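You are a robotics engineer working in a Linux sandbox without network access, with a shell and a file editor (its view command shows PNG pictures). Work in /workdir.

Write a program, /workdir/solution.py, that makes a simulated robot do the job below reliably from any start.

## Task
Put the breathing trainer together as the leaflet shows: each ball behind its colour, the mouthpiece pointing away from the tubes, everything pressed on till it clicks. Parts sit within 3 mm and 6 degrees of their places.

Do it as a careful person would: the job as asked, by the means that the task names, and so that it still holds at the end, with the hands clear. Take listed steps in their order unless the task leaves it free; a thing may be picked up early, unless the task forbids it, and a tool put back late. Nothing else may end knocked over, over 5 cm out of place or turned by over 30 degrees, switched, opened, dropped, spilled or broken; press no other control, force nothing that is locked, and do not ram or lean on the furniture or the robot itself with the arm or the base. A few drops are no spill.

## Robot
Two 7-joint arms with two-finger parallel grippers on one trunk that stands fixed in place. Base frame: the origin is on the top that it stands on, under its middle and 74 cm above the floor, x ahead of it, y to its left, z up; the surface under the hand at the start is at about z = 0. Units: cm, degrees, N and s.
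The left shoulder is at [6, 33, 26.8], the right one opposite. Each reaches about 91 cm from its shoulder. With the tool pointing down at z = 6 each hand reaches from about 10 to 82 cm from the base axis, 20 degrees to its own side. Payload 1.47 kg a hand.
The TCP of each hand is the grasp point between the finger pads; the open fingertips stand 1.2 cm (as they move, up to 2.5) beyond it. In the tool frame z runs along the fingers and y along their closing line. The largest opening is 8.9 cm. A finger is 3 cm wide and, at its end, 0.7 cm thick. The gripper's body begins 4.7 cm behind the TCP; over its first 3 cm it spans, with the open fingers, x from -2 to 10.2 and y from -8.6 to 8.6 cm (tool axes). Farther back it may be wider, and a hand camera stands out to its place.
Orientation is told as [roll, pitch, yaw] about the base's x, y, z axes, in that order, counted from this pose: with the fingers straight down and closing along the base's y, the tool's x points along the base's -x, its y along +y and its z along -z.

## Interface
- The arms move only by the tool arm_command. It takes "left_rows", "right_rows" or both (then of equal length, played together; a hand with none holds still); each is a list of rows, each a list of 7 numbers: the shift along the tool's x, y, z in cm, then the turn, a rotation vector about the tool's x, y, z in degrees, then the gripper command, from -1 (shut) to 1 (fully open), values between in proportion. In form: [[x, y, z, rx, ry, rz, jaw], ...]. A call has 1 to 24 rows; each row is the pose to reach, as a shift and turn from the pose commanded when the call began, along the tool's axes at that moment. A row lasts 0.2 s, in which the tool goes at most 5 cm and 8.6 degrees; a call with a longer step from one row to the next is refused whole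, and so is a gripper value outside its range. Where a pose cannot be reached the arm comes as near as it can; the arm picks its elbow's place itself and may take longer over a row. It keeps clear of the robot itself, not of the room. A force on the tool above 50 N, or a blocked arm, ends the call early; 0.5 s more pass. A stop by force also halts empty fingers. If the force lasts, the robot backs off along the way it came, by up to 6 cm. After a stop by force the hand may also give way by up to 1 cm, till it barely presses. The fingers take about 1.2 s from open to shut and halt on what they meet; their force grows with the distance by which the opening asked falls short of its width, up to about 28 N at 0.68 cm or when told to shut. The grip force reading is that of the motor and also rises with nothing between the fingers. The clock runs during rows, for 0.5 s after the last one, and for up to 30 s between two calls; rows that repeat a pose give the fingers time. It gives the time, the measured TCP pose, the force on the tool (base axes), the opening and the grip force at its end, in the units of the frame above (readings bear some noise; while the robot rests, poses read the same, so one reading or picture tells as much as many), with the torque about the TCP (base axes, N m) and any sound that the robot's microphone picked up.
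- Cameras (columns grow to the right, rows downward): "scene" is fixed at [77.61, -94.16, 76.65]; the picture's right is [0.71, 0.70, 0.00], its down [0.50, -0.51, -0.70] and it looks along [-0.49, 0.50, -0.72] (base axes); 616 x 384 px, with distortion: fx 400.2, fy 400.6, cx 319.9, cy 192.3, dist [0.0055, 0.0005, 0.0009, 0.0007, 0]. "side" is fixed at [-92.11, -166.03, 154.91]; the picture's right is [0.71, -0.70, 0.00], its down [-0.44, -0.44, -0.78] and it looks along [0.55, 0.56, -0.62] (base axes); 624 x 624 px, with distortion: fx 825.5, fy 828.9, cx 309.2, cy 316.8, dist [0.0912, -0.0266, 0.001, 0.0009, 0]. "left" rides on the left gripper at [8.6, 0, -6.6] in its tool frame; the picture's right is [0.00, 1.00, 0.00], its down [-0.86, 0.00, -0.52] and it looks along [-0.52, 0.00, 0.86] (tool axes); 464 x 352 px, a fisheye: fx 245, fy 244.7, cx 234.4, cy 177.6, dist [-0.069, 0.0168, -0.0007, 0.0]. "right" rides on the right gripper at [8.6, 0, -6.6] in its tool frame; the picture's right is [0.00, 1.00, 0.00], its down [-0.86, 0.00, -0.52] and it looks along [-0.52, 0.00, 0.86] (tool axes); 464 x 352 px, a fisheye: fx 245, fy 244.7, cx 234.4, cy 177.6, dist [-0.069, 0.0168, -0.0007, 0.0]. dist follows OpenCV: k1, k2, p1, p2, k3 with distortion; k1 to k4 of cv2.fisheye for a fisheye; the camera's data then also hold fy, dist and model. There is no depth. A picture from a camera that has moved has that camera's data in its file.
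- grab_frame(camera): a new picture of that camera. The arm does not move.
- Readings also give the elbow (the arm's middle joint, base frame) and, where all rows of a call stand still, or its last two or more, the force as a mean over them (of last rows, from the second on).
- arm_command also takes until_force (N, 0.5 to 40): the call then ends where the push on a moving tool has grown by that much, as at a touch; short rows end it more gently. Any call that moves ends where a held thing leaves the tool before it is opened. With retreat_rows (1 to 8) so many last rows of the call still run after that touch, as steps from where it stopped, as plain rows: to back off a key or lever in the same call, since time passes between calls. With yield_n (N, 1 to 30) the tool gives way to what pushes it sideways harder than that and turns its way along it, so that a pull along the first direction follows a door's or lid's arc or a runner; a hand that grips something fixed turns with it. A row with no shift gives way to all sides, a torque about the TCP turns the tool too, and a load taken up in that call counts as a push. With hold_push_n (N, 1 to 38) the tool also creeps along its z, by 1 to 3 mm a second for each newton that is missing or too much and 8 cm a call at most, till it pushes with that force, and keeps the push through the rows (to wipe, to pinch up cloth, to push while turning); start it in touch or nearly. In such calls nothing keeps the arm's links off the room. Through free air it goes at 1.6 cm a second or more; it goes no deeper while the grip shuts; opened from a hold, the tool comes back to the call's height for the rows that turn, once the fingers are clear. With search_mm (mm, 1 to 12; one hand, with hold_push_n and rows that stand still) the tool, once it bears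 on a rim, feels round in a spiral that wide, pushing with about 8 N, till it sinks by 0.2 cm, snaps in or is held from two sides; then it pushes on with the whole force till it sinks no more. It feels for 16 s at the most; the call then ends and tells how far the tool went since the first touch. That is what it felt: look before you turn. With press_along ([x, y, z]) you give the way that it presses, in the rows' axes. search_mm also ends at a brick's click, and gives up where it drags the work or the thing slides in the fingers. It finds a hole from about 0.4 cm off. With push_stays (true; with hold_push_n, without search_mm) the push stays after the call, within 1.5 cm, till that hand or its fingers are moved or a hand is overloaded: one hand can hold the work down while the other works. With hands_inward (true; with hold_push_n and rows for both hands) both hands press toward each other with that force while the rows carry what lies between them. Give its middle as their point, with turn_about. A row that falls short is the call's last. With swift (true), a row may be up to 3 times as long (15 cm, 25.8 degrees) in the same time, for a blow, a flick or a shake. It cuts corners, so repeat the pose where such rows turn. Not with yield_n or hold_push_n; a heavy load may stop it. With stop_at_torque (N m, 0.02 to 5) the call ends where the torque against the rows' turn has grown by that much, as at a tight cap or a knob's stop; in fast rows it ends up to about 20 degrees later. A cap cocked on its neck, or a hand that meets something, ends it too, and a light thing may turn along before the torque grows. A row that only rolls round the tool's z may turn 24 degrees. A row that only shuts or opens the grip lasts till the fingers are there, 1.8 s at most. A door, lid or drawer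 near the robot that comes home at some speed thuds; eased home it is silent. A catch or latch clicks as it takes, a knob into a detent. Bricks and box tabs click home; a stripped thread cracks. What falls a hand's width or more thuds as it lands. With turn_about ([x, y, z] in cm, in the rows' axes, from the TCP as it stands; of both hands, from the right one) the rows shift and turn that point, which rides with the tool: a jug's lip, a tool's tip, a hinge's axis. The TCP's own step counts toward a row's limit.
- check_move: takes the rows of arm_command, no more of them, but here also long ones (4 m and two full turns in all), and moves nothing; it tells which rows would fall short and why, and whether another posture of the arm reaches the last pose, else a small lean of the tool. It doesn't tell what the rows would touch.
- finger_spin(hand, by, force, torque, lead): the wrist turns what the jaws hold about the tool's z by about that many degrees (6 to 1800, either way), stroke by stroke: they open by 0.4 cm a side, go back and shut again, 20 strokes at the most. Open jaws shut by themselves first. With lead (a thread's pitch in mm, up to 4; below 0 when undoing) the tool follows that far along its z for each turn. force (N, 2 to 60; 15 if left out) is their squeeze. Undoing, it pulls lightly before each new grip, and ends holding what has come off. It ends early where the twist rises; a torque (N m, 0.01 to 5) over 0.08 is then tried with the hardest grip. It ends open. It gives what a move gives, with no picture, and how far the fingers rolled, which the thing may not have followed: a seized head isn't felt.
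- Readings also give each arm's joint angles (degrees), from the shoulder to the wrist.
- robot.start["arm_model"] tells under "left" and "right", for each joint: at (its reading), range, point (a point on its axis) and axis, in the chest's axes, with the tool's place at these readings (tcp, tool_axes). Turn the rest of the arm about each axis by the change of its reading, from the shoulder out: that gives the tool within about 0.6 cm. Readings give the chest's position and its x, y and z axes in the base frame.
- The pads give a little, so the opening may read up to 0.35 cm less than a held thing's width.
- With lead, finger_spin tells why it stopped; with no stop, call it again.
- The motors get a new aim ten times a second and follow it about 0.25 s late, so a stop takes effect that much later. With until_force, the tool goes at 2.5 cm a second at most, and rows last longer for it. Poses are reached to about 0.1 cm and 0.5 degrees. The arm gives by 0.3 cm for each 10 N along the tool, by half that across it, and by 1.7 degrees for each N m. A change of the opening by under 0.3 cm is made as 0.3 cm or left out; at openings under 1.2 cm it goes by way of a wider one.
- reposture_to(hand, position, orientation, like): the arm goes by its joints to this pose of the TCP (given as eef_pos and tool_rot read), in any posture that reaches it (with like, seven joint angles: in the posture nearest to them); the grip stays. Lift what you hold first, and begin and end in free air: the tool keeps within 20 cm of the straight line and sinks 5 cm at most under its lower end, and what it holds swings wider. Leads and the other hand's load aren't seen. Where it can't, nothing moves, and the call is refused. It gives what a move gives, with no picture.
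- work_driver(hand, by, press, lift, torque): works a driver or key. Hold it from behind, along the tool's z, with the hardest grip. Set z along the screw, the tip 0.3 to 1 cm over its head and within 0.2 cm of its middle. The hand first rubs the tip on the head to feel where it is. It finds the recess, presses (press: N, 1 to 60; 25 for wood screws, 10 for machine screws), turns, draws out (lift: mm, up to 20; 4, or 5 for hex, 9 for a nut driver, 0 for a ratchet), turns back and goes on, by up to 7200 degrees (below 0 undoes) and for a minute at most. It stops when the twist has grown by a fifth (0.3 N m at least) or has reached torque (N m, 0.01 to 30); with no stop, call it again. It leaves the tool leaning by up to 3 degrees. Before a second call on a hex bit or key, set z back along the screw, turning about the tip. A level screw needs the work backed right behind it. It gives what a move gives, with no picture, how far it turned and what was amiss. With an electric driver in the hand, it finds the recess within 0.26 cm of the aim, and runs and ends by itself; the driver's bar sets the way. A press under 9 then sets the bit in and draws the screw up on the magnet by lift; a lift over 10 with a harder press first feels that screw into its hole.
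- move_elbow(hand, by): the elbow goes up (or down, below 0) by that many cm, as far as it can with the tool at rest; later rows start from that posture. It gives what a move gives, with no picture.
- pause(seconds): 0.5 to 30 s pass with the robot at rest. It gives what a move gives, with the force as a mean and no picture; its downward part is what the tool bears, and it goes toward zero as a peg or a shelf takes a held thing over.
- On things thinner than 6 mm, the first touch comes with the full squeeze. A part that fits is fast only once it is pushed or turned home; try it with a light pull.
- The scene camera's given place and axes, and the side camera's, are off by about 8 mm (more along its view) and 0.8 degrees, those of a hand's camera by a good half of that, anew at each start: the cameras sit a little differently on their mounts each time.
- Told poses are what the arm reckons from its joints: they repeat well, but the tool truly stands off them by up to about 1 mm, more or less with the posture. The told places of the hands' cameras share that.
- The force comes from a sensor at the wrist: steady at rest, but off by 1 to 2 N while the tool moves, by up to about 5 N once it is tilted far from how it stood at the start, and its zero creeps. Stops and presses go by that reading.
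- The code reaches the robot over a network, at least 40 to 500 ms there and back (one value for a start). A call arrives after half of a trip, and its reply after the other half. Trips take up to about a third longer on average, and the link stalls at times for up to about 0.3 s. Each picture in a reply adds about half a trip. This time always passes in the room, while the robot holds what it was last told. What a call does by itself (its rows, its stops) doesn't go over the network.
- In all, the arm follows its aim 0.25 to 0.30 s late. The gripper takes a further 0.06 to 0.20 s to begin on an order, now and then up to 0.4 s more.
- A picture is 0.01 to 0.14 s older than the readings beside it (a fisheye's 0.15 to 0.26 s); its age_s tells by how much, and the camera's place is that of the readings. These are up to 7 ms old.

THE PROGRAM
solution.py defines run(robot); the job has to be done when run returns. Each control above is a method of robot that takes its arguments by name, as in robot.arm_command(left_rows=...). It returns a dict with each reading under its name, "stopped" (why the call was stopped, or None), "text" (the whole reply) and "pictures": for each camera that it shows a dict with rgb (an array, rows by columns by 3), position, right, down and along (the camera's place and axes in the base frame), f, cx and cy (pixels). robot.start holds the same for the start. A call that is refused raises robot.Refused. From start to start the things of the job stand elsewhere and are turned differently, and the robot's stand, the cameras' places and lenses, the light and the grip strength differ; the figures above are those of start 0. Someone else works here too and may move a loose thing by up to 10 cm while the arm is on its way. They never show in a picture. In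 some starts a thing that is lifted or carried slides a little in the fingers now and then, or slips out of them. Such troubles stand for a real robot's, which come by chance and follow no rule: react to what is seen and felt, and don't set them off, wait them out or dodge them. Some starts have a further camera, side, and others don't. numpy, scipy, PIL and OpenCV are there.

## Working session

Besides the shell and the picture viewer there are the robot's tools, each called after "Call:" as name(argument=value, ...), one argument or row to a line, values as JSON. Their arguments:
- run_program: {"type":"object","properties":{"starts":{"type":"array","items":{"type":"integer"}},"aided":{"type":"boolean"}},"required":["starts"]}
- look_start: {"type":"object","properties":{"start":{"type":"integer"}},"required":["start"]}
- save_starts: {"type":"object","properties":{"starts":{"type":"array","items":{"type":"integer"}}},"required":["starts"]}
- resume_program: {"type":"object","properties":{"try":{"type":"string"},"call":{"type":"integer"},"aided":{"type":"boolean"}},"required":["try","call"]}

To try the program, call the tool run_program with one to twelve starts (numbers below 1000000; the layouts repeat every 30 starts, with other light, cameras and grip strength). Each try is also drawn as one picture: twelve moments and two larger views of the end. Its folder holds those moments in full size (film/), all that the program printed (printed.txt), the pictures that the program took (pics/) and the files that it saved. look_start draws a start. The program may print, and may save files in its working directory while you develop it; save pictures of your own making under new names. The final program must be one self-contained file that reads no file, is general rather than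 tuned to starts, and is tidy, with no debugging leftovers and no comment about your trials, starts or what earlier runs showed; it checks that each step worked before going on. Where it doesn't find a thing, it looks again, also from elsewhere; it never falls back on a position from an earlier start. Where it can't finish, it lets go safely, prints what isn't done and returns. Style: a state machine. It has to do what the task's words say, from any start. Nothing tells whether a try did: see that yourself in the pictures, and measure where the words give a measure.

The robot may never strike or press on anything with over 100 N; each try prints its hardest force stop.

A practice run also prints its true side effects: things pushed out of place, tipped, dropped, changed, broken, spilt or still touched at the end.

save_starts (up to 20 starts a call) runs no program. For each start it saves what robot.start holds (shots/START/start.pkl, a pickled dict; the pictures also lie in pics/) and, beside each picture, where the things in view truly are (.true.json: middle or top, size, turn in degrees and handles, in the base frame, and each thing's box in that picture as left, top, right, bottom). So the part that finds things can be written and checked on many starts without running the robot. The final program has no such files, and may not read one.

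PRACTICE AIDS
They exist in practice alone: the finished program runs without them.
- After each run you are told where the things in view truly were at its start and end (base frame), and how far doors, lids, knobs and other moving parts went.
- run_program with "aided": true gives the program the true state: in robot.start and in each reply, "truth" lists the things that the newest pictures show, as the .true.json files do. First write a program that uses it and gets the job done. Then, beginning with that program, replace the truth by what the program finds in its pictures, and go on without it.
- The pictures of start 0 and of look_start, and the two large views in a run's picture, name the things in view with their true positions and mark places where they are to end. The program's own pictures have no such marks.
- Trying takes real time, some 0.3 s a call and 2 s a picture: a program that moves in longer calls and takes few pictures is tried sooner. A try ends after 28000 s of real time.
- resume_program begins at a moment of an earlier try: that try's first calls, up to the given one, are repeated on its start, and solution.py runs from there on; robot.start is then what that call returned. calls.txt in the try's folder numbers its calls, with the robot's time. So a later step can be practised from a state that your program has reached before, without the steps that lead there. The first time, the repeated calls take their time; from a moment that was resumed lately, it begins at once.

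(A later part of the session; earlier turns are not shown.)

```bash
cd /workdir; ls; wc -l src/*.py; cat src/g_plan.py
```

```text
dev
dump.py
dump.txt
pics
runs
shots
solution.py
src
src_v25
src_v28
src_v34
src_v36
src_v40
src_v45
src_v48
src_v55
start0
   143 src/a_geometry.py
   129 src/b_body.py
   156 src/c_arm.py
   356 src/d_vision.py
   129 src/e_parts.py
   373 src/f_scene.py
   408 src/g_plan.py
   517 src/h_job.py
  2211 total
# ---------------------------------------------------------------- planning

WAY_ROOM = 2.0
VIEW_CHANGES = ((0, 0), (5, 0), (10, 0), (16, 0), (8, 22), (16, 22))
LEANS = (0, 11, -11, 22, -22, 31, -31, 40, -40, -52, -58)
HANDY_LEAN = 35
MOST_LEAN = 62
MOST_SLIDE = 0.9
OPENING = 1.6
RELEASE = 1.0
SLACK = 0.2
REGRASP_COST = 3.0
HOPELESS = 9
NUDGE = 6.0
DRAG = 3.6
SHUT = Grip(None, None, 0.0, 0.0)
ON_TOP = Grip(None, None, 0.0, 1.2)
ENTERED = 0.3


def room_at(joints, balls, obstacles):
    tool = link_poses(joints)[7]
    return min(hand_room([tool], balls, obstacles)[0], arm_room(joints, balls, obstacles))


def swing_is_clear(start, end, balls, obstacles):
    """Whether the straight way in joint space stays near the straight line and clear of everything."""
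    postures = np.linspace(start, end, int(abs(end - start).max() / 4) + 4)
    tools = np.array([link_poses(joints)[7] for joints in postures])
    track = tools[:, :3, 3]
    if norm(track - np.linspace(track[0], track[-1], len(track)), axis=1).max() > 17:
        return False
    if track[:, 2].min() < min(track[0, 2], track[-1, 2]) - 3:
        return False
    room = np.minimum(hand_room(tools, balls, obstacles), [arm_room(q, balls, obstacles) for q in postures])
    return room.min() > min(WAY_ROOM, room[0], room[-1]) - 0.2


def way_stations(start, goal, spares):
    """Postures to go by when the direct swing is not clear: some plain ones, and spare ones strewn round them."""
    def above(joints):
        return posture(shifted(link_poses(joints)[7], 10 * UP))

    def raised(joints):
        heading = bearing(link_poses(joints)[7][:3, 3] - SHOULDER)
        return np.r_[heading, RAISED_JOINTS, np.clip(joints[6] + heading - joints[0] - joints[2], -160, 160)]

    first, last = raised(start), raised(goal)
    plain = [q for q in (above(goal), last, (first + last) / 2, first, above(start)) if q is not None]
    chance = np.random.default_rng(spares)
    strewn = chance.choice([start, goal, *plain], spares) + chance.normal(0, (18, 14, 0, 14, 8, 14, 25), (spares, 7))
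    return plain + list(strewn.clip(JOINT_LOW + 8, JOINT_HIGH - 8))


def find_way(start, goal, stations, is_clear):
    """The fewest stations, and then the goal, with a clear swing to each from the one before; empty if none."""
    ways = [[start]]
    for way in ways:
        if is_clear(way[-1], goal):
            return way[1:] + [goal]
        reached = [is_clear(way[-1], station) for station in stations]
        ways += [way + [station] for station in compress(stations, reached)]
        stations = list(compress(stations, np.logical_not(reached)))
    return []


def stood_off(tool, balls):
    """The nearest pose at this height with the room to the robot's own body that it needs for a swing."""
    for far in range(6):
        tools = [shifted(tool, step) for step in circle(far, count=12)]
        room = hand_room(tools, balls, Obstacles(ROBOT_SOLIDS))
        if room.max() > WAY_ROOM and posture(tools[room.argmax()]) is not None:
            return tools[room.argmax()]
    return tool


def travel(arm, goal, balls, obstacles):
    """Takes the arm to a posture. Close to the robot's own body the hand goes in straight lines."""
    tool = link_poses(goal)[7]
    leaving, arriving = stood_off(arm.tool, balls), stood_off(tool, balls)
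    if apart(leaving, arm.tool):
        arm.glide(leaving, TOUCH)
    swing_over(arm, posture(arriving) if apart(arriving, tool) else goal, balls, obstacles)
    if apart(arriving, tool):
        arm.glide(tool, TOUCH)


def swing_over(arm, goal, balls, obstacles):
    """Swings the arm to a posture, by as few stations as keep it clear."""
    refused = []

    def is_clear(start, end):
        untried = all(abs(np.r_[start, end] - swing).max() > 4 for swing in refused)
        return untried and swing_is_clear(start, end, balls, obstacles)

    for spares in (0, 0, 40, 120):
        stations = [q for q in way_stations(arm.joints, goal, spares) if room_at(q, balls, obstacles) > WAY_ROOM]
        for station in find_way(arm.joints, goal, stations, is_clear):
            if not arm.swing(station):
                refused.append(np.r_[arm.joints, station])
                break
            if station is goal:
                return
    raise NoWay("there is no clear way for the arm")


def view_pose(target, heading, distance, slant):
    """The tool pose from which the camera sees a point, clear above the fingers in its picture."""
    turn = tool_turn(heading, slant - 23)
    eye = target + rot_z(heading) @ rot_y(slant) @ UP * distance
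    return pose(eye - turn @ CAMERA[:3, 3], turn)


def view_postures(target, heading, distance, slant, balls, obstacles):
    """The clear postures for looking at a point from about that heading, the best first."""
    options = []
    for (farther, flatter), aside in product(VIEW_CHANGES, range(-180, 180, 15)):
        joints = posture(view_pose(target, heading + aside, distance + farther, slant + flatter))
        if joints is not None and room_at(joints, balls, obstacles) > WAY_ROOM:
            options.append((abs(aside) / 40 + farther / 4 + flatter / 5 + strain(joints), joints))
    return [joints for _, joints in sorted(options, key=lambda option: option[0])]


# A visit: the hand swings to the hover posture, goes straight down to the tool pose, and comes back up.
# part is the pose of the part that is taken or left there.
Visit = namedtuple("Visit", "tool part hover cost")
Route = namedtuple("Route", "kind grip pick place cost")
Plan = namedtuple("Plan", "thing route to_seat")


def slides(lean, sink, height):
    """How far off the pads' middle to take a point so that their low corner stays less than a height under it."""
    if not lean:
        return 0.0, 0.6, -0.6
    angle = np.radians(abs(lean))
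    least = PAD_HALF_WIDTH + (sink * np.cos(angle) - height) / np.sin(angle)
    choices = max(least, 0), max(least, 0) + 0.4, -0.8
    return [-np.sign(lean) * slide for slide in choices if least <= slide < MOST_SLIDE]


def grasps(kind, frame):
    """(cost, grip, tool pose) for each way to take a part with a level closing line, the plainest first."""
    options, solids = [], put(frame, kind.solids)
    part, bottom = Obstacles(solids), max(skin(solids)[:, 2].min(), 0)
    for rank, grip in enumerate(kind.grips):
        axis = UP if kind.form == "ball" else frame[:3, 2]
        closing = np.cross(axis, UP) if grip.closing is None else frame[:3, :3] @ grip.closing
        if abs(closing[2]) > 0.2:
            continue
        headings = np.arange(0, 360, 15) if norm(closing) < 0.2 else bearing(closing) + np.array([90, -90])
        contact = apply(frame, grip.point)
        for lean in LEANS:
            for heading, slide in product(headings, slides(lean, grip.sink, contact[2] - bottom - 0.16)):
                tool = pose(contact, tool_turn(heading, lean)) @ pose((slide, 0, grip.sink - tip_reach(grip.width)))
                if hand_room([tool], hand_balls(grip.width + OPENING), part)[0] > -SLACK:
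                    options.append((min(rank, 2) + abs(lean) / 25 + 1.5 * abs(slide), grip, tool))
    return sorted(options, key=lambda option: option[0])


def laden(gap, kind, hold):
    """Balls that fill the hand together with what it holds."""
    points = skin(put(hold, kind.solids))
    return np.vstack([hand_balls(gap), np.c_[points, np.zeros(len(points)), np.full(len(points), 0.2)]])


def rise_for(tool, balls, height):
    """How far a tool must rise for the hand and its load to pass over that height."""
    return height + 1.5 - (apply(tool, balls[:, :3])[:, 2] - balls[:, 3]).min()


def carry_height(kind):
    return 3.5 if kind.name == BASE.name else TALLEST


def plan_visit(tool, kind, frame, grip, opening, obstacles, slack=0.0):
    """The visit to a tool pose, or None if the hand or the arm lacks more room for it than the slack."""
    fingers = np.vstack([hand_balls(grip.width), hand_balls(grip.width + opening)])
    if between(tool[:3, 2], -UP) > MOST_LEAN or hand_room([tool], fingers, obstacles)[0] < -slack:
        return None
    rise = max(rise_for(tool, laden(grip.width, kind, inv(tool) @ frame), carry_height(kind)),
               rise_for(tool, fingers, TALLEST), 3.5)
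    postures = [posture(shifted(tool, UP * z)) for z in (-0.5, rise / 2, rise)]
    if any(joints is None for joints in postures) or abs(np.diff(postures, axis=0)).max() > 45:
        return None
    tools = [shifted(tool, UP * z) for z in np.linspace(0, rise, 9)]
    room = min(*hand_room(tools, fingers, obstacles), *(arm_room(joints, fingers, obstacles) for joints in postures))
    if room < -slack or hand_room(tools, fingers, KEEP_OUT).min() < 0.1:
        return None
    return Visit(tool, frame, postures[-1], strain(np.array(postures)).max() + 2 * max(1 - room, 0) ** 2)


def like_poses(kind, goal, hold):
    """The poses in which a held part fills the same place as at the goal."""
    spins = range(0, 360, 15)
    if kind.form == "ball":
        return [pose(goal[:3, 3], tool_turn(spin, lean) @ hold[:3, :3]) for spin in spins for lean in LEANS[:3]]
    return [goal @ level(yaw=spin) for spin in spins] if kind.form == "round" else [goal]


def shun(tool, failed):
    """The extra cost of a tool pose that is like some that have failed."""
    return 3 * sum(norm(step_between(tool, other) * (3, 3, 3, 1, 1, 1)) < 25 for other in failed)


def plan_place(kind, grip, hold, goal, obstacles, slack=0.0, failed=()):
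    """The best visit that brings a held part to a goal, or None."""
    visits = (plan_visit(frame @ inv(hold), kind, frame, grip, RELEASE, obstacles, slack)
              for frame in like_poses(kind, goal, hold))
    return cheapest(visit._replace(cost=visit.cost + (between(visit.tool[:3, 2], -UP) / 30) ** 2
                                   + shun(visit.tool, failed)) for visit in visits if visit)


def plan_picks(kind, frame, obstacles, failed=(), slack=0.0):
    """The best pick for each different hold, as routes without a place. Picks like the failed ones are shunned."""
    best = {}
    for cost, grip, tool in grasps(kind, frame):
        first_column = {"ball": 3, "round": 2}.get(kind.form, 0)
        likeness = (*grip.point, grip.width, *(inv(tool) @ frame)[:3, first_column:].round(1).flat)
        pick = plan_visit(tool, kind, frame, grip, OPENING, obstacles, slack)
        if pick and shun(tool, failed) < HOPELESS:
            cost += pick.cost + shun(tool, failed)
            if likeness not in best or cost < best[likeness].cost:
                best[likeness] = Route(kind, grip, pick, None, cost)
    return sorted(best.values(), key=lambda route: route.cost)


def plan_route(picks, goal, obstacles):
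    """The best way to go on from one of the picks to a goal, or None."""
    best = None
    for route in picks:
        if best and route.cost >= best.cost:
            break
        place = plan_place(route.kind, route.grip, inv(route.pick.tool) @ route.pick.part, goal, obstacles)
        if place and (not best or route.cost + place.cost < best.cost):
            best = route._replace(place=place, cost=route.cost + place.cost)
    return best


def first_grip(kind):
    return kind._replace(grips=kind.grips[:1])


def plan_seating(picks, goal, obstacles):
    return plan_route([route for route in picks if route.grip is route.kind.grips[0]], goal, obstacles)


def can_grip(kind, frame, opening, obstacles, most_lean=MOST_LEAN):
    return any(plan_visit(tool, kind, frame, grip, opening, obstacles) for _, grip, tool in grasps(kind, frame)
               if between(tool[:3, 2], -UP) < most_lean)


def free_poses(scene, kind, near, without=None, rest=None):
    """Poses on bare table for a part, the handiest first; upright, if no other rest is given."""
    grid, clearance, rest = scene.grid, scene.clearance(without), rest or kind.rests[0]
    outline = np.unique(skin(put(rest.pose, kind.solids))[:, :2].round(), axis=0)
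    spots = grid.points()[::4, ::4, :2][clearance[::4, ::4] > 3]
    handiness = (abs(norm(spots - SHOULDER[:2], axis=1) - 30) / 8 + norm(spots - near[:2], axis=1) / 15
                 + (18 - spots[:, 0]).clip(0) / 6)
    options = []
    for yaw in range(0, 360, 30) if rest.period else (0,):
        room = grid.sample(clearance, spots[:, None] + outline @ rot_z(yaw)[:2, :2].T).min(axis=1)
        costs = handiness + (5 - room).clip(0) / 1.5
        options += [(cost, *spot, yaw) for cost, spot in zip(costs[room > 1], spots[room > 1])]
    return [level(x, y, 0, yaw) @ rest.pose for _, x, y, yaw in sorted(options)]


def plan_parking(scene, hold, near):
    """The visit that puts a held part down on some bare table."""
    obstacles = Obstacles(scene.solids())
    for spot in free_poses(scene, hold.kind, near)[:96]:
        visit = plan_place(hold.kind, hold.grip, hold.pose, spot, obstacles, SLACK)
        if visit:
            return visit
    return None


def plan_push(kind, frame, obstacles):
    """The visit that sets the shut fingertips on the top of a part, or None."""
    top = apply(frame, UP * skin(kind.solids)[:, 2].max())
    tools = (pose(top + UP * (0.6 + 0.015 * lean), tool_turn(heading, lean)) @ level(z=-tip_reach(0))
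             for lean in (0, 11, 22, 31) for heading in range(0, 360, 15))
    visits = (plan_visit(tool, kind, frame, SHUT, 0.0, obstacles) for tool in tools)
    return cheapest(visit._replace(cost=visit.cost + between(visit.tool[:3, 2], -UP) / 8) for visit in visits if visit)


def strokes(points, ways):
    """(grip, first tool pose, shift) for moving a part's points along a way: pushed from behind, else drawn on top."""
    middle = points.mean(axis=0) * (1, 1, 0)
    for way, lean, side in product(ways, LEANS[:9], (90, -90)):
        behind, height = ((points - middle) @ way).min() - 1.4, 0.3 + PAD_HALF_WIDTH * np.sin(np.radians(abs(lean)))
        yield SHUT, pose(middle + behind * way + height * UP, tool_turn(bearing(way) + side, lean)), NUDGE * way
    top = points[points[:, 2] > points[:, 2].max() - 0.1].mean(axis=0)
    for way, behind, side in product(ways, (0.6, 0.0), (0, 180)):
        yield ON_TOP, pose(top - behind * way + 0.6 * UP, tool_turn(bearing(way) + side, 0)), DRAG * way


def plan_nudge(scene, thing):
    """The plan by which the shut fingers move a low part along the table to where it has more room, or None."""
    kind, points = thing.kind, skin(put(thing.pose, thing.kind.solids))
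    if points[:, 2].min() > TRAY_TOP / 2 or points[:, 2].max() > TALLEST / 3:
        return None
    obstacles, ways = (Obstacles(scene.solids()), Obstacles(scene.solids(thing))), circle(1, count=36)
    room = scene.grid.sample(scene.clearance(thing), thing.centre + ways[:, None] * np.linspace(0, NUDGE, 3)[:, None])
    gains = room.mean(axis=1) - room[:, 0]
    for grip, tips, shift in strokes(points, ways[np.argsort(-gains)[:(gains > 0).sum()]]):
        tool = tips @ level(z=-tip_reach(0))
        visits = [plan_visit(shifted(tool, shift * share), kind, shifted(thing.pose, shift * share), grip, 0.0,
                             obstacles[share > 0]) for share in np.linspace(0, 1, 4).tolist()]
        if all(visits):
            return Plan(thing, Route(kind, grip, visits[0], visits[-1], 0.0), False)
    return None


def plan_regrasp(scene, thing, picks, goal):
    """The route to a rest from which a new hold can bring a part to the goal, or a step nearer to that."""
    kind, obstacles = thing.kind, Obstacles(scene.solids(thing))
    ranks = [rest is rest_of(kind, thing.pose) for rest in kind.rests].index(True) + 1
    spots = [free_poses(scene, kind, thing.centre, thing, rest) for rest in kind.rests[:ranks]]

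    def ways(picks, ranks, turns):
        """The routes to the first few rests from which there is a way onward, with the cost of that."""
        for rank in range(ranks if picks else 0):
            for number, spot in enumerate(spots[rank][:turns if kind.rests[rank].period else turns // 8]):
                route = plan_route(picks, spot, obstacles)
                if route and onward(rank, number):
                    yield route._replace(cost=route.cost + onward(rank, number).cost + REGRASP_COST)

    @lru_cache(maxsize=None)
    def onward(rank, number):
        if rank:
            return next(ways(plan_picks(kind, spots[rank][number], obstacles), rank, 16), None)
        return plan_seating(plan_picks(first_grip(kind), spots[0][number], obstacles), goal, obstacles)

    return cheapest(ways(picks, ranks, 96), 5)


def cheapest(options, count=None):
    return min(islice(options, count), key=lambda option: option.cost, default=None)


def assembly(steps):
    """The base and the parts of some steps, as one part."""
    solids = BASE.solids + [solid for step in steps for solid in put(step.seat, step.kind.solids)]
    covered = [step for step in steps if step.kind is COVER]
    grips = [grip._replace(point=apply(step.seat, grip.point)) for step in covered for grip in COVER.grips[:1]]
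    return BASE._replace(solids=solids, grips=grips or BASE.grips)


def is_roomy(scene, frame, steps, margin):
    """Whether the hand has room for all steps that are left, with the base at this pose."""
    fixed = [solid._replace(radius=solid.radius + margin) for solid in ROBOT_SOLIDS + scene.stands]
    return all(can_grip(first_grip(step.kind), frame @ step.release, RELEASE,
                        Obstacles(fixed + put(frame, assembly(steps[:number]).solids)), HANDY_LEAN)
               for number, step in reversed(list(enumerate(steps))) if number >= len(scene.seated))


def plan_part_move(scene, thing, steps, failed, slack=0.0):
    """The plan that brings a part to its seat, or a step nearer to that, with the base where it is; or None."""
    goal = scene.of_kind(BASE)[0].pose @ steps[len(scene.seated)].release
    obstacles = Obstacles(scene.solids(thing))
    picks = plan_picks(thing.kind, thing.pose, obstacles, failed, slack)
    route = plan_seating(picks, goal, obstacles)
    detour = None if route and thing.is_upright else plan_regrasp(scene, thing, picks, goal)
    return Plan(thing, detour, False) if detour else route and Plan(thing, route, True)


def plan_base_move(scene, thing, steps, failed):
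    """The plan that brings the base to where the next part, and the rest of the job, can be got at; or None."""
    base, kind = scene.of_kind(BASE)[0], assembly(scene.seated)
    obstacles, bystanders = Obstacles(scene.solids(base)), scene.solids(base, thing)
    if not plan_picks(thing.kind, thing.pose, Obstacles(bystanders), failed):
        return None
    picks = plan_picks(kind, base.pose, obstacles, failed)
    routes = (plan_route(picks, spot, obstacles) for spot in free_poses(scene, kind, base.centre, base)[:300])
    handy = (route for route in routes if route and is_roomy(scene, route.place.part, steps, 2.5)
             and can_grip(thing.kind, thing.pose, OPENING, Obstacles(bystanders + put(route.place.part, kind.solids))))
    return next((Plan(base, route, False) for route in islice(handy, 5)
                 if plan_part_move(scene.supposing(base, route.place.part), thing, steps, failed)), None)


def plan_next(scene, thing, steps, failed):
    """What to move next, by which route, and whether that ends in the part's seat; None if nothing helps."""
    first, second = plan_part_move, plan_base_move
    if not is_roomy(scene, scene.of_kind(BASE)[0].pose, steps, 1.0):
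        first, second = second, first
    return (first(scene, thing, steps, failed) or second(scene, thing, steps, failed)
            or plan_part_move(scene, thing, steps, failed, SLACK) or plan_nudge(scene, thing))


# A touch on a seat's rim: where the part was, how high it stood, and the way toward the opening that was felt.
Probe = namedtuple("Probe", "place height toward")


def next_probe(probes):
    """Where the seat's opening most likely is, as a level step from where it was seen."""
    cells = Grid((-0.8, -0.8), (0.81, 0.81), 0.02).points()[..., :2]
    belief = (1 + (norm(cells, axis=2) / 0.25) ** 2) ** -2
    for probe in probes:
        dip = max(other.height for other in probes) - probe.height
        distance = norm(cells - probe.place, axis=2)
        if dip < ENTERED:
            belief *= 1.02 - np.exp(-(distance / 0.09) ** 4)
            belief *= np.exp(0.7 * unit(cells - probe.place) @ probe.toward / max(norm(probe.toward), 1))
        if dip > 0.08:
            belief *= 0.2 + np.exp(-(distance / 0.2) ** 2)
    return cells.reshape(-1, 2)[ndimage.gaussian_filter(belief, 3).argmax()]
```

```bash
cd /workdir; cat src/e_parts.py; ls dev; ls runs | tail -12
```

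```text
# ---------------------------------------------------------------- the parts

# A way to lie: the pose on the table, the turn after which it looks the same, the heights of the surfaces
# to look on, and what shows of the part then, if that is not its shape.
Rest = namedtuple("Rest", "pose period floors shape", defaults=((0.0,), None))
# A way to be held. closing is None for any diameter; sink is how far the fingertips pass the point;
# rolls tells that the part's turn about its own axis matters, and that the pads do not fix it.
Grip = namedtuple("Grip", "point closing width sink rolls", defaults=(False,))
# rests: upright first, then ever harder to get up from; grips: the one that seats the part first;
# least_score: what a fit must reach to be believed; form: "round", "ball" or None;
# entry: how deep the part goes into its seat; force: what it takes to make it click;
# hint: whether a part that bears on its seat's rim must go toward that point (1) or away from it (-1);
# held_shape: what shows of it between the fingers, if that is not its shape.
Kind = namedtuple("Kind", "name shape solids rests least_score grips form entry force hint held_shape",
                  defaults=((), None, 0.0, 0.0, 0, None))

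COLOURS = ("red", "yellow", "green")
SOCKETS = ((-4.9, 2.4), (-1.1, 2.4), (2.7, 2.4))
DOTS = ((-4.9, -0.2), (-1.11, -0.2), (2.28, -0.2))
DOT_TOP = 1.67
PORT = (4.8, -3.0)
POST = (5.7, 2.4)
PEG_PLACES = tuple(product((-6.0, 0.0, 6.0), (-4.0, 4.0)))
PLATE_TOP = 1.46
TRAY_TOP = 0.65
FLOORS = np.array([0.0, TRAY_TOP, PLATE_TOP])
ALONG_X, ALONG_Y, ALONG_Z = np.eye(3)


def drum(*levels):
    """The rings of a round body, from (radius, height) pairs."""
    return [circle(radius, z) for radius, z in levels]


def dome(radius, z, height, angles):
    return [(radius * np.cos(angle), z + height * np.sin(angle)) for angle in np.radians(angles)]


def oval(half_width, half_height, distance):
    """A ring of the mouthpiece's spout."""
    return apply(pose((0, 0, 2.03), rot_vector((82, 0, 0))), circle(1, distance) * (half_width, half_height, 1))


def mouthpiece_shape(channel):
    return [Body(drum((1.22, 0), *dome(1.22, 2.4, 0.69, (0, 20, 40, 60, 80))), channel),
            Body([oval(1.07, 0.54, 0.3), oval(0.95, 0.44, 3.15)], channel),
            Body([oval(1.1, 0.59, 3.15), oval(1.1, 0.59, 3.35)], channel),
            Ring("spot", "shade", oval(0.83, 0.33, 3.35))]


def fallen(kind, *turns, period=360):
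    """A kind with more rests: turned over by some rotation vectors, and touching the table."""
    cloud = np.vstack([piece.ends[0] for piece in kind.shape if isinstance(piece, Body)])
    frames = [pose(turn=rot_vector(turn)) @ pose(-kind.shape[0].centre) for turn in turns]
    return kind._replace(rests=kind.rests + [
        Rest(shifted(frame, -UP * apply(frame, cloud)[:, 2].min()), period) for frame in frames])


BASE = Kind(
    "base",
    [Body([corners((-7.54, 7.54), (-5.34, 5.34), (0.45, PLATE_TOP))], "blue"),
     Body([corners((-0.75, 0.75), (-1.25, 1.25), (PLATE_TOP, 13.03)) + (*POST, 0)], "blue"),
     Body([circle(0.5, z, *POST) for z in (13.0, 13.7)], "blue"),
     Ring("spot", "dark", circle(0.91, 2.7, *PORT)),
     *(Ring("spot", "paint", circle(0.42, DOT_TOP, *dot)) for dot in DOTS)],
    [box(15.2, 10.8, 0, 1.5), box(11.2, 3.6, 0, 2.1, *SOCKETS[1]), cylinder(1.35, 0, 2.7, *PORT),
     box(1.6, 2.7, 0, 13.7, *POST)],
    [Rest(level(), 180)], 0.55, [Grip((*POST, 10.5), ALONG_Y, 2.6, 1.5)])
TRAY = Kind(
    "tray", [Body([corners((-9, 9), (-7, 7), (0, TRAY_TOP))], "white")], [box(18, 14, 0, 0.6)],
    [Rest(level(), 180)], 0.45)
TUBE = fallen(Kind(
    "tube",
    [Body(drum((1.35, 0), (1.35, 11.5)), "tint", clear=True), Ring("line", "ink", circle(1.42, 10.42)),
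     Ring("arc", "ink", circle(1.42, 1.08))],
    [cylinder(1.4, 0, 11.5)],
    [Rest(level(), 0, (TRAY_TOP, 0.0), [Ring("line", "ink", circle(1.42, 10.42))])], 0.42,
    [Grip((0, 0, 10.5), None, 2.8, 2.2), *(Grip((0, 0, z), None, 2.8, 0.5) for z in (9.5, 5.75, 2.0))],
    "round", 0.65, 17, -1,
    [Ring("line", "shade", circle(1.42, 10.42)), Ring("arc", "shade", circle(1.42, 1.08))]),
    (0, 90, 0), period=180)
BALLS = {colour: Kind(
    colour + " ball", [Body(drum(*dome(1.02, 0, 1.02, np.arange(-82.5, 90, 15))), colour)],
    [cylinder(1.05, -1.05, 1.05)], [Rest(level(z=1.05), 0, (TRAY_TOP, 0.0))], 0.6,
    [Grip((0, 0, 0), None, 2.1, 0.5)], "ball") for colour in COLOURS}
COVER = fallen(Kind(
    "cover",
    [Body([corners((-7.07, 7.07), (-1.96, 1.96), (0, 1.8))], "blue"),
     *(Ring("spot", "dark", circle(1.55, 0, x)[::-1]) for x, _ in SOCKETS),
     Ring("spot", "white", circle(0.82, 1.8, POST[0]))],
    [box(14.2, 4, 0, 1.8)], [Rest(level(), 180)], 0.6,
    [Grip((0, 0, 0.9), ALONG_Y, 4.0, 0.6), *(Grip((x, 0, 0.9), ALONG_Y, 4.0, 0.3) for x in (-5.2, 5.2)),
     *(Grip((x, 0, 0.9), ALONG_Z, 1.8, 1.0) for x in (-5.2, 5.2))], None, 0.65, 21),
    *np.outer((90, -90, 180), ALONG_Y), *np.outer((90, -90), ALONG_X), period=180)
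FILTER = fallen(Kind(
    "filter",
    [Body(drum((1.86, 1.45), (1.86, 2.72)), "white"), Body(drum((0.87, 0), (0.87, 1.5)), "white"),
     Body(drum((0.74, 2.7), (0.74, 3.85))), Ring("bottom", "band", circle(1.86, 1.8)),
     Ring("top", "band", circle(1.86, 2.2)), Ring("spot", "dark", circle(0.52, 3.85))],
    [cylinder(1.9, 1.3, 2.6), cylinder(0.86, 0, 3.85)], [Rest(level(), 0)], 0.5,
    [Grip((0, 0, 1.92), None, 3.8, 1.0)], "round", 1.1, 17, -1),
    *np.outer((55, 126, 180, 90), ALONG_Y))
MOUTHPIECE = fallen(Kind(
    "mouthpiece", mouthpiece_shape("orange"),
    [cylinder(1.25, 0, 3.1), box(2.2, 3.4, 1.5, 3.05, 0, -1.7)], [Rest(level(), 360)], 0.5,
    [Grip((0, 0, 1.5), ALONG_X, 2.5, 1.0, True), Grip((0, -1.05, 2.2), ALONG_Y, 4.6, 0.8),
     Grip((0, 0, 1.5), ALONG_Z, 3.1, 0.6), Grip((0, 0, 1.5), None, 2.5, 0.8)],
    None, 1.0, 12, 1, mouthpiece_shape("warm")),
    (41, 0, 0), *np.outer((94, -94, 148, -148, 180), ALONG_Y))


class Step:
    """A step of the leaflet: a part's seat in the base's frame, and the pose at which it is let go."""

    def __init__(self, name, kind, seat, drop=0.0):
        self.name, self.kind, self.seat, self.release = name, kind, seat, shifted(seat, UP * drop)


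def leaflet_steps(colours):
    """The steps in their order, given the colours of the dots in front of the sockets."""
    columns = list(zip(colours, SOCKETS))
    return [
        *(Step(f"tube behind the {colour} dot", TUBE, level(*socket, 1.65)) for colour, socket in columns),
        *(Step(f"{colour} ball", BALLS[colour], level(*socket, 2.7), 11.5) for colour, socket in columns),
        Step("cover", COVER, level(0, POST[1], 12.5)),
        Step("filter", FILTER, level(*PORT, 1.55)),
        Step("mouthpiece", MOUTHPIECE, level(*PORT, 4.4))]


ba0.py
build.py
core.py
ed.py
explib.py
feelstats.py
hook_assume.py
hook_collect.py
hook_drop.py
hook_flip.py
hook_log.py
hook_noclick.py
hook_probe.py
hook_search.py
hook_socket.py
hook_stuck.py
hook_topple.py
ik0.py
k.py
kin0.py
mk_mou.py
mont.py
offsets.pkl
rect0.py
replay.py
shapes.py
slides.py
slips.py
sum.py
t.py
t2.py
t_233.py
t_drag.py
t_fall.py
t_find.py
t_leaf.py
t_leaf2.py
t_leaf3.py
t_leaf4.py
t_map.py
t_mou.py
t_mou2.py
t_nudge.py
t_plan.py
t_rank.py
t_study.py
trial_aided.py
truthscene.py
vis.py
056_start291
056_start292
056_start293
057_start280
058_start304
058_start305
058_start307
058_start310
058_start319
058_start322
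058_start323
058_start324
```

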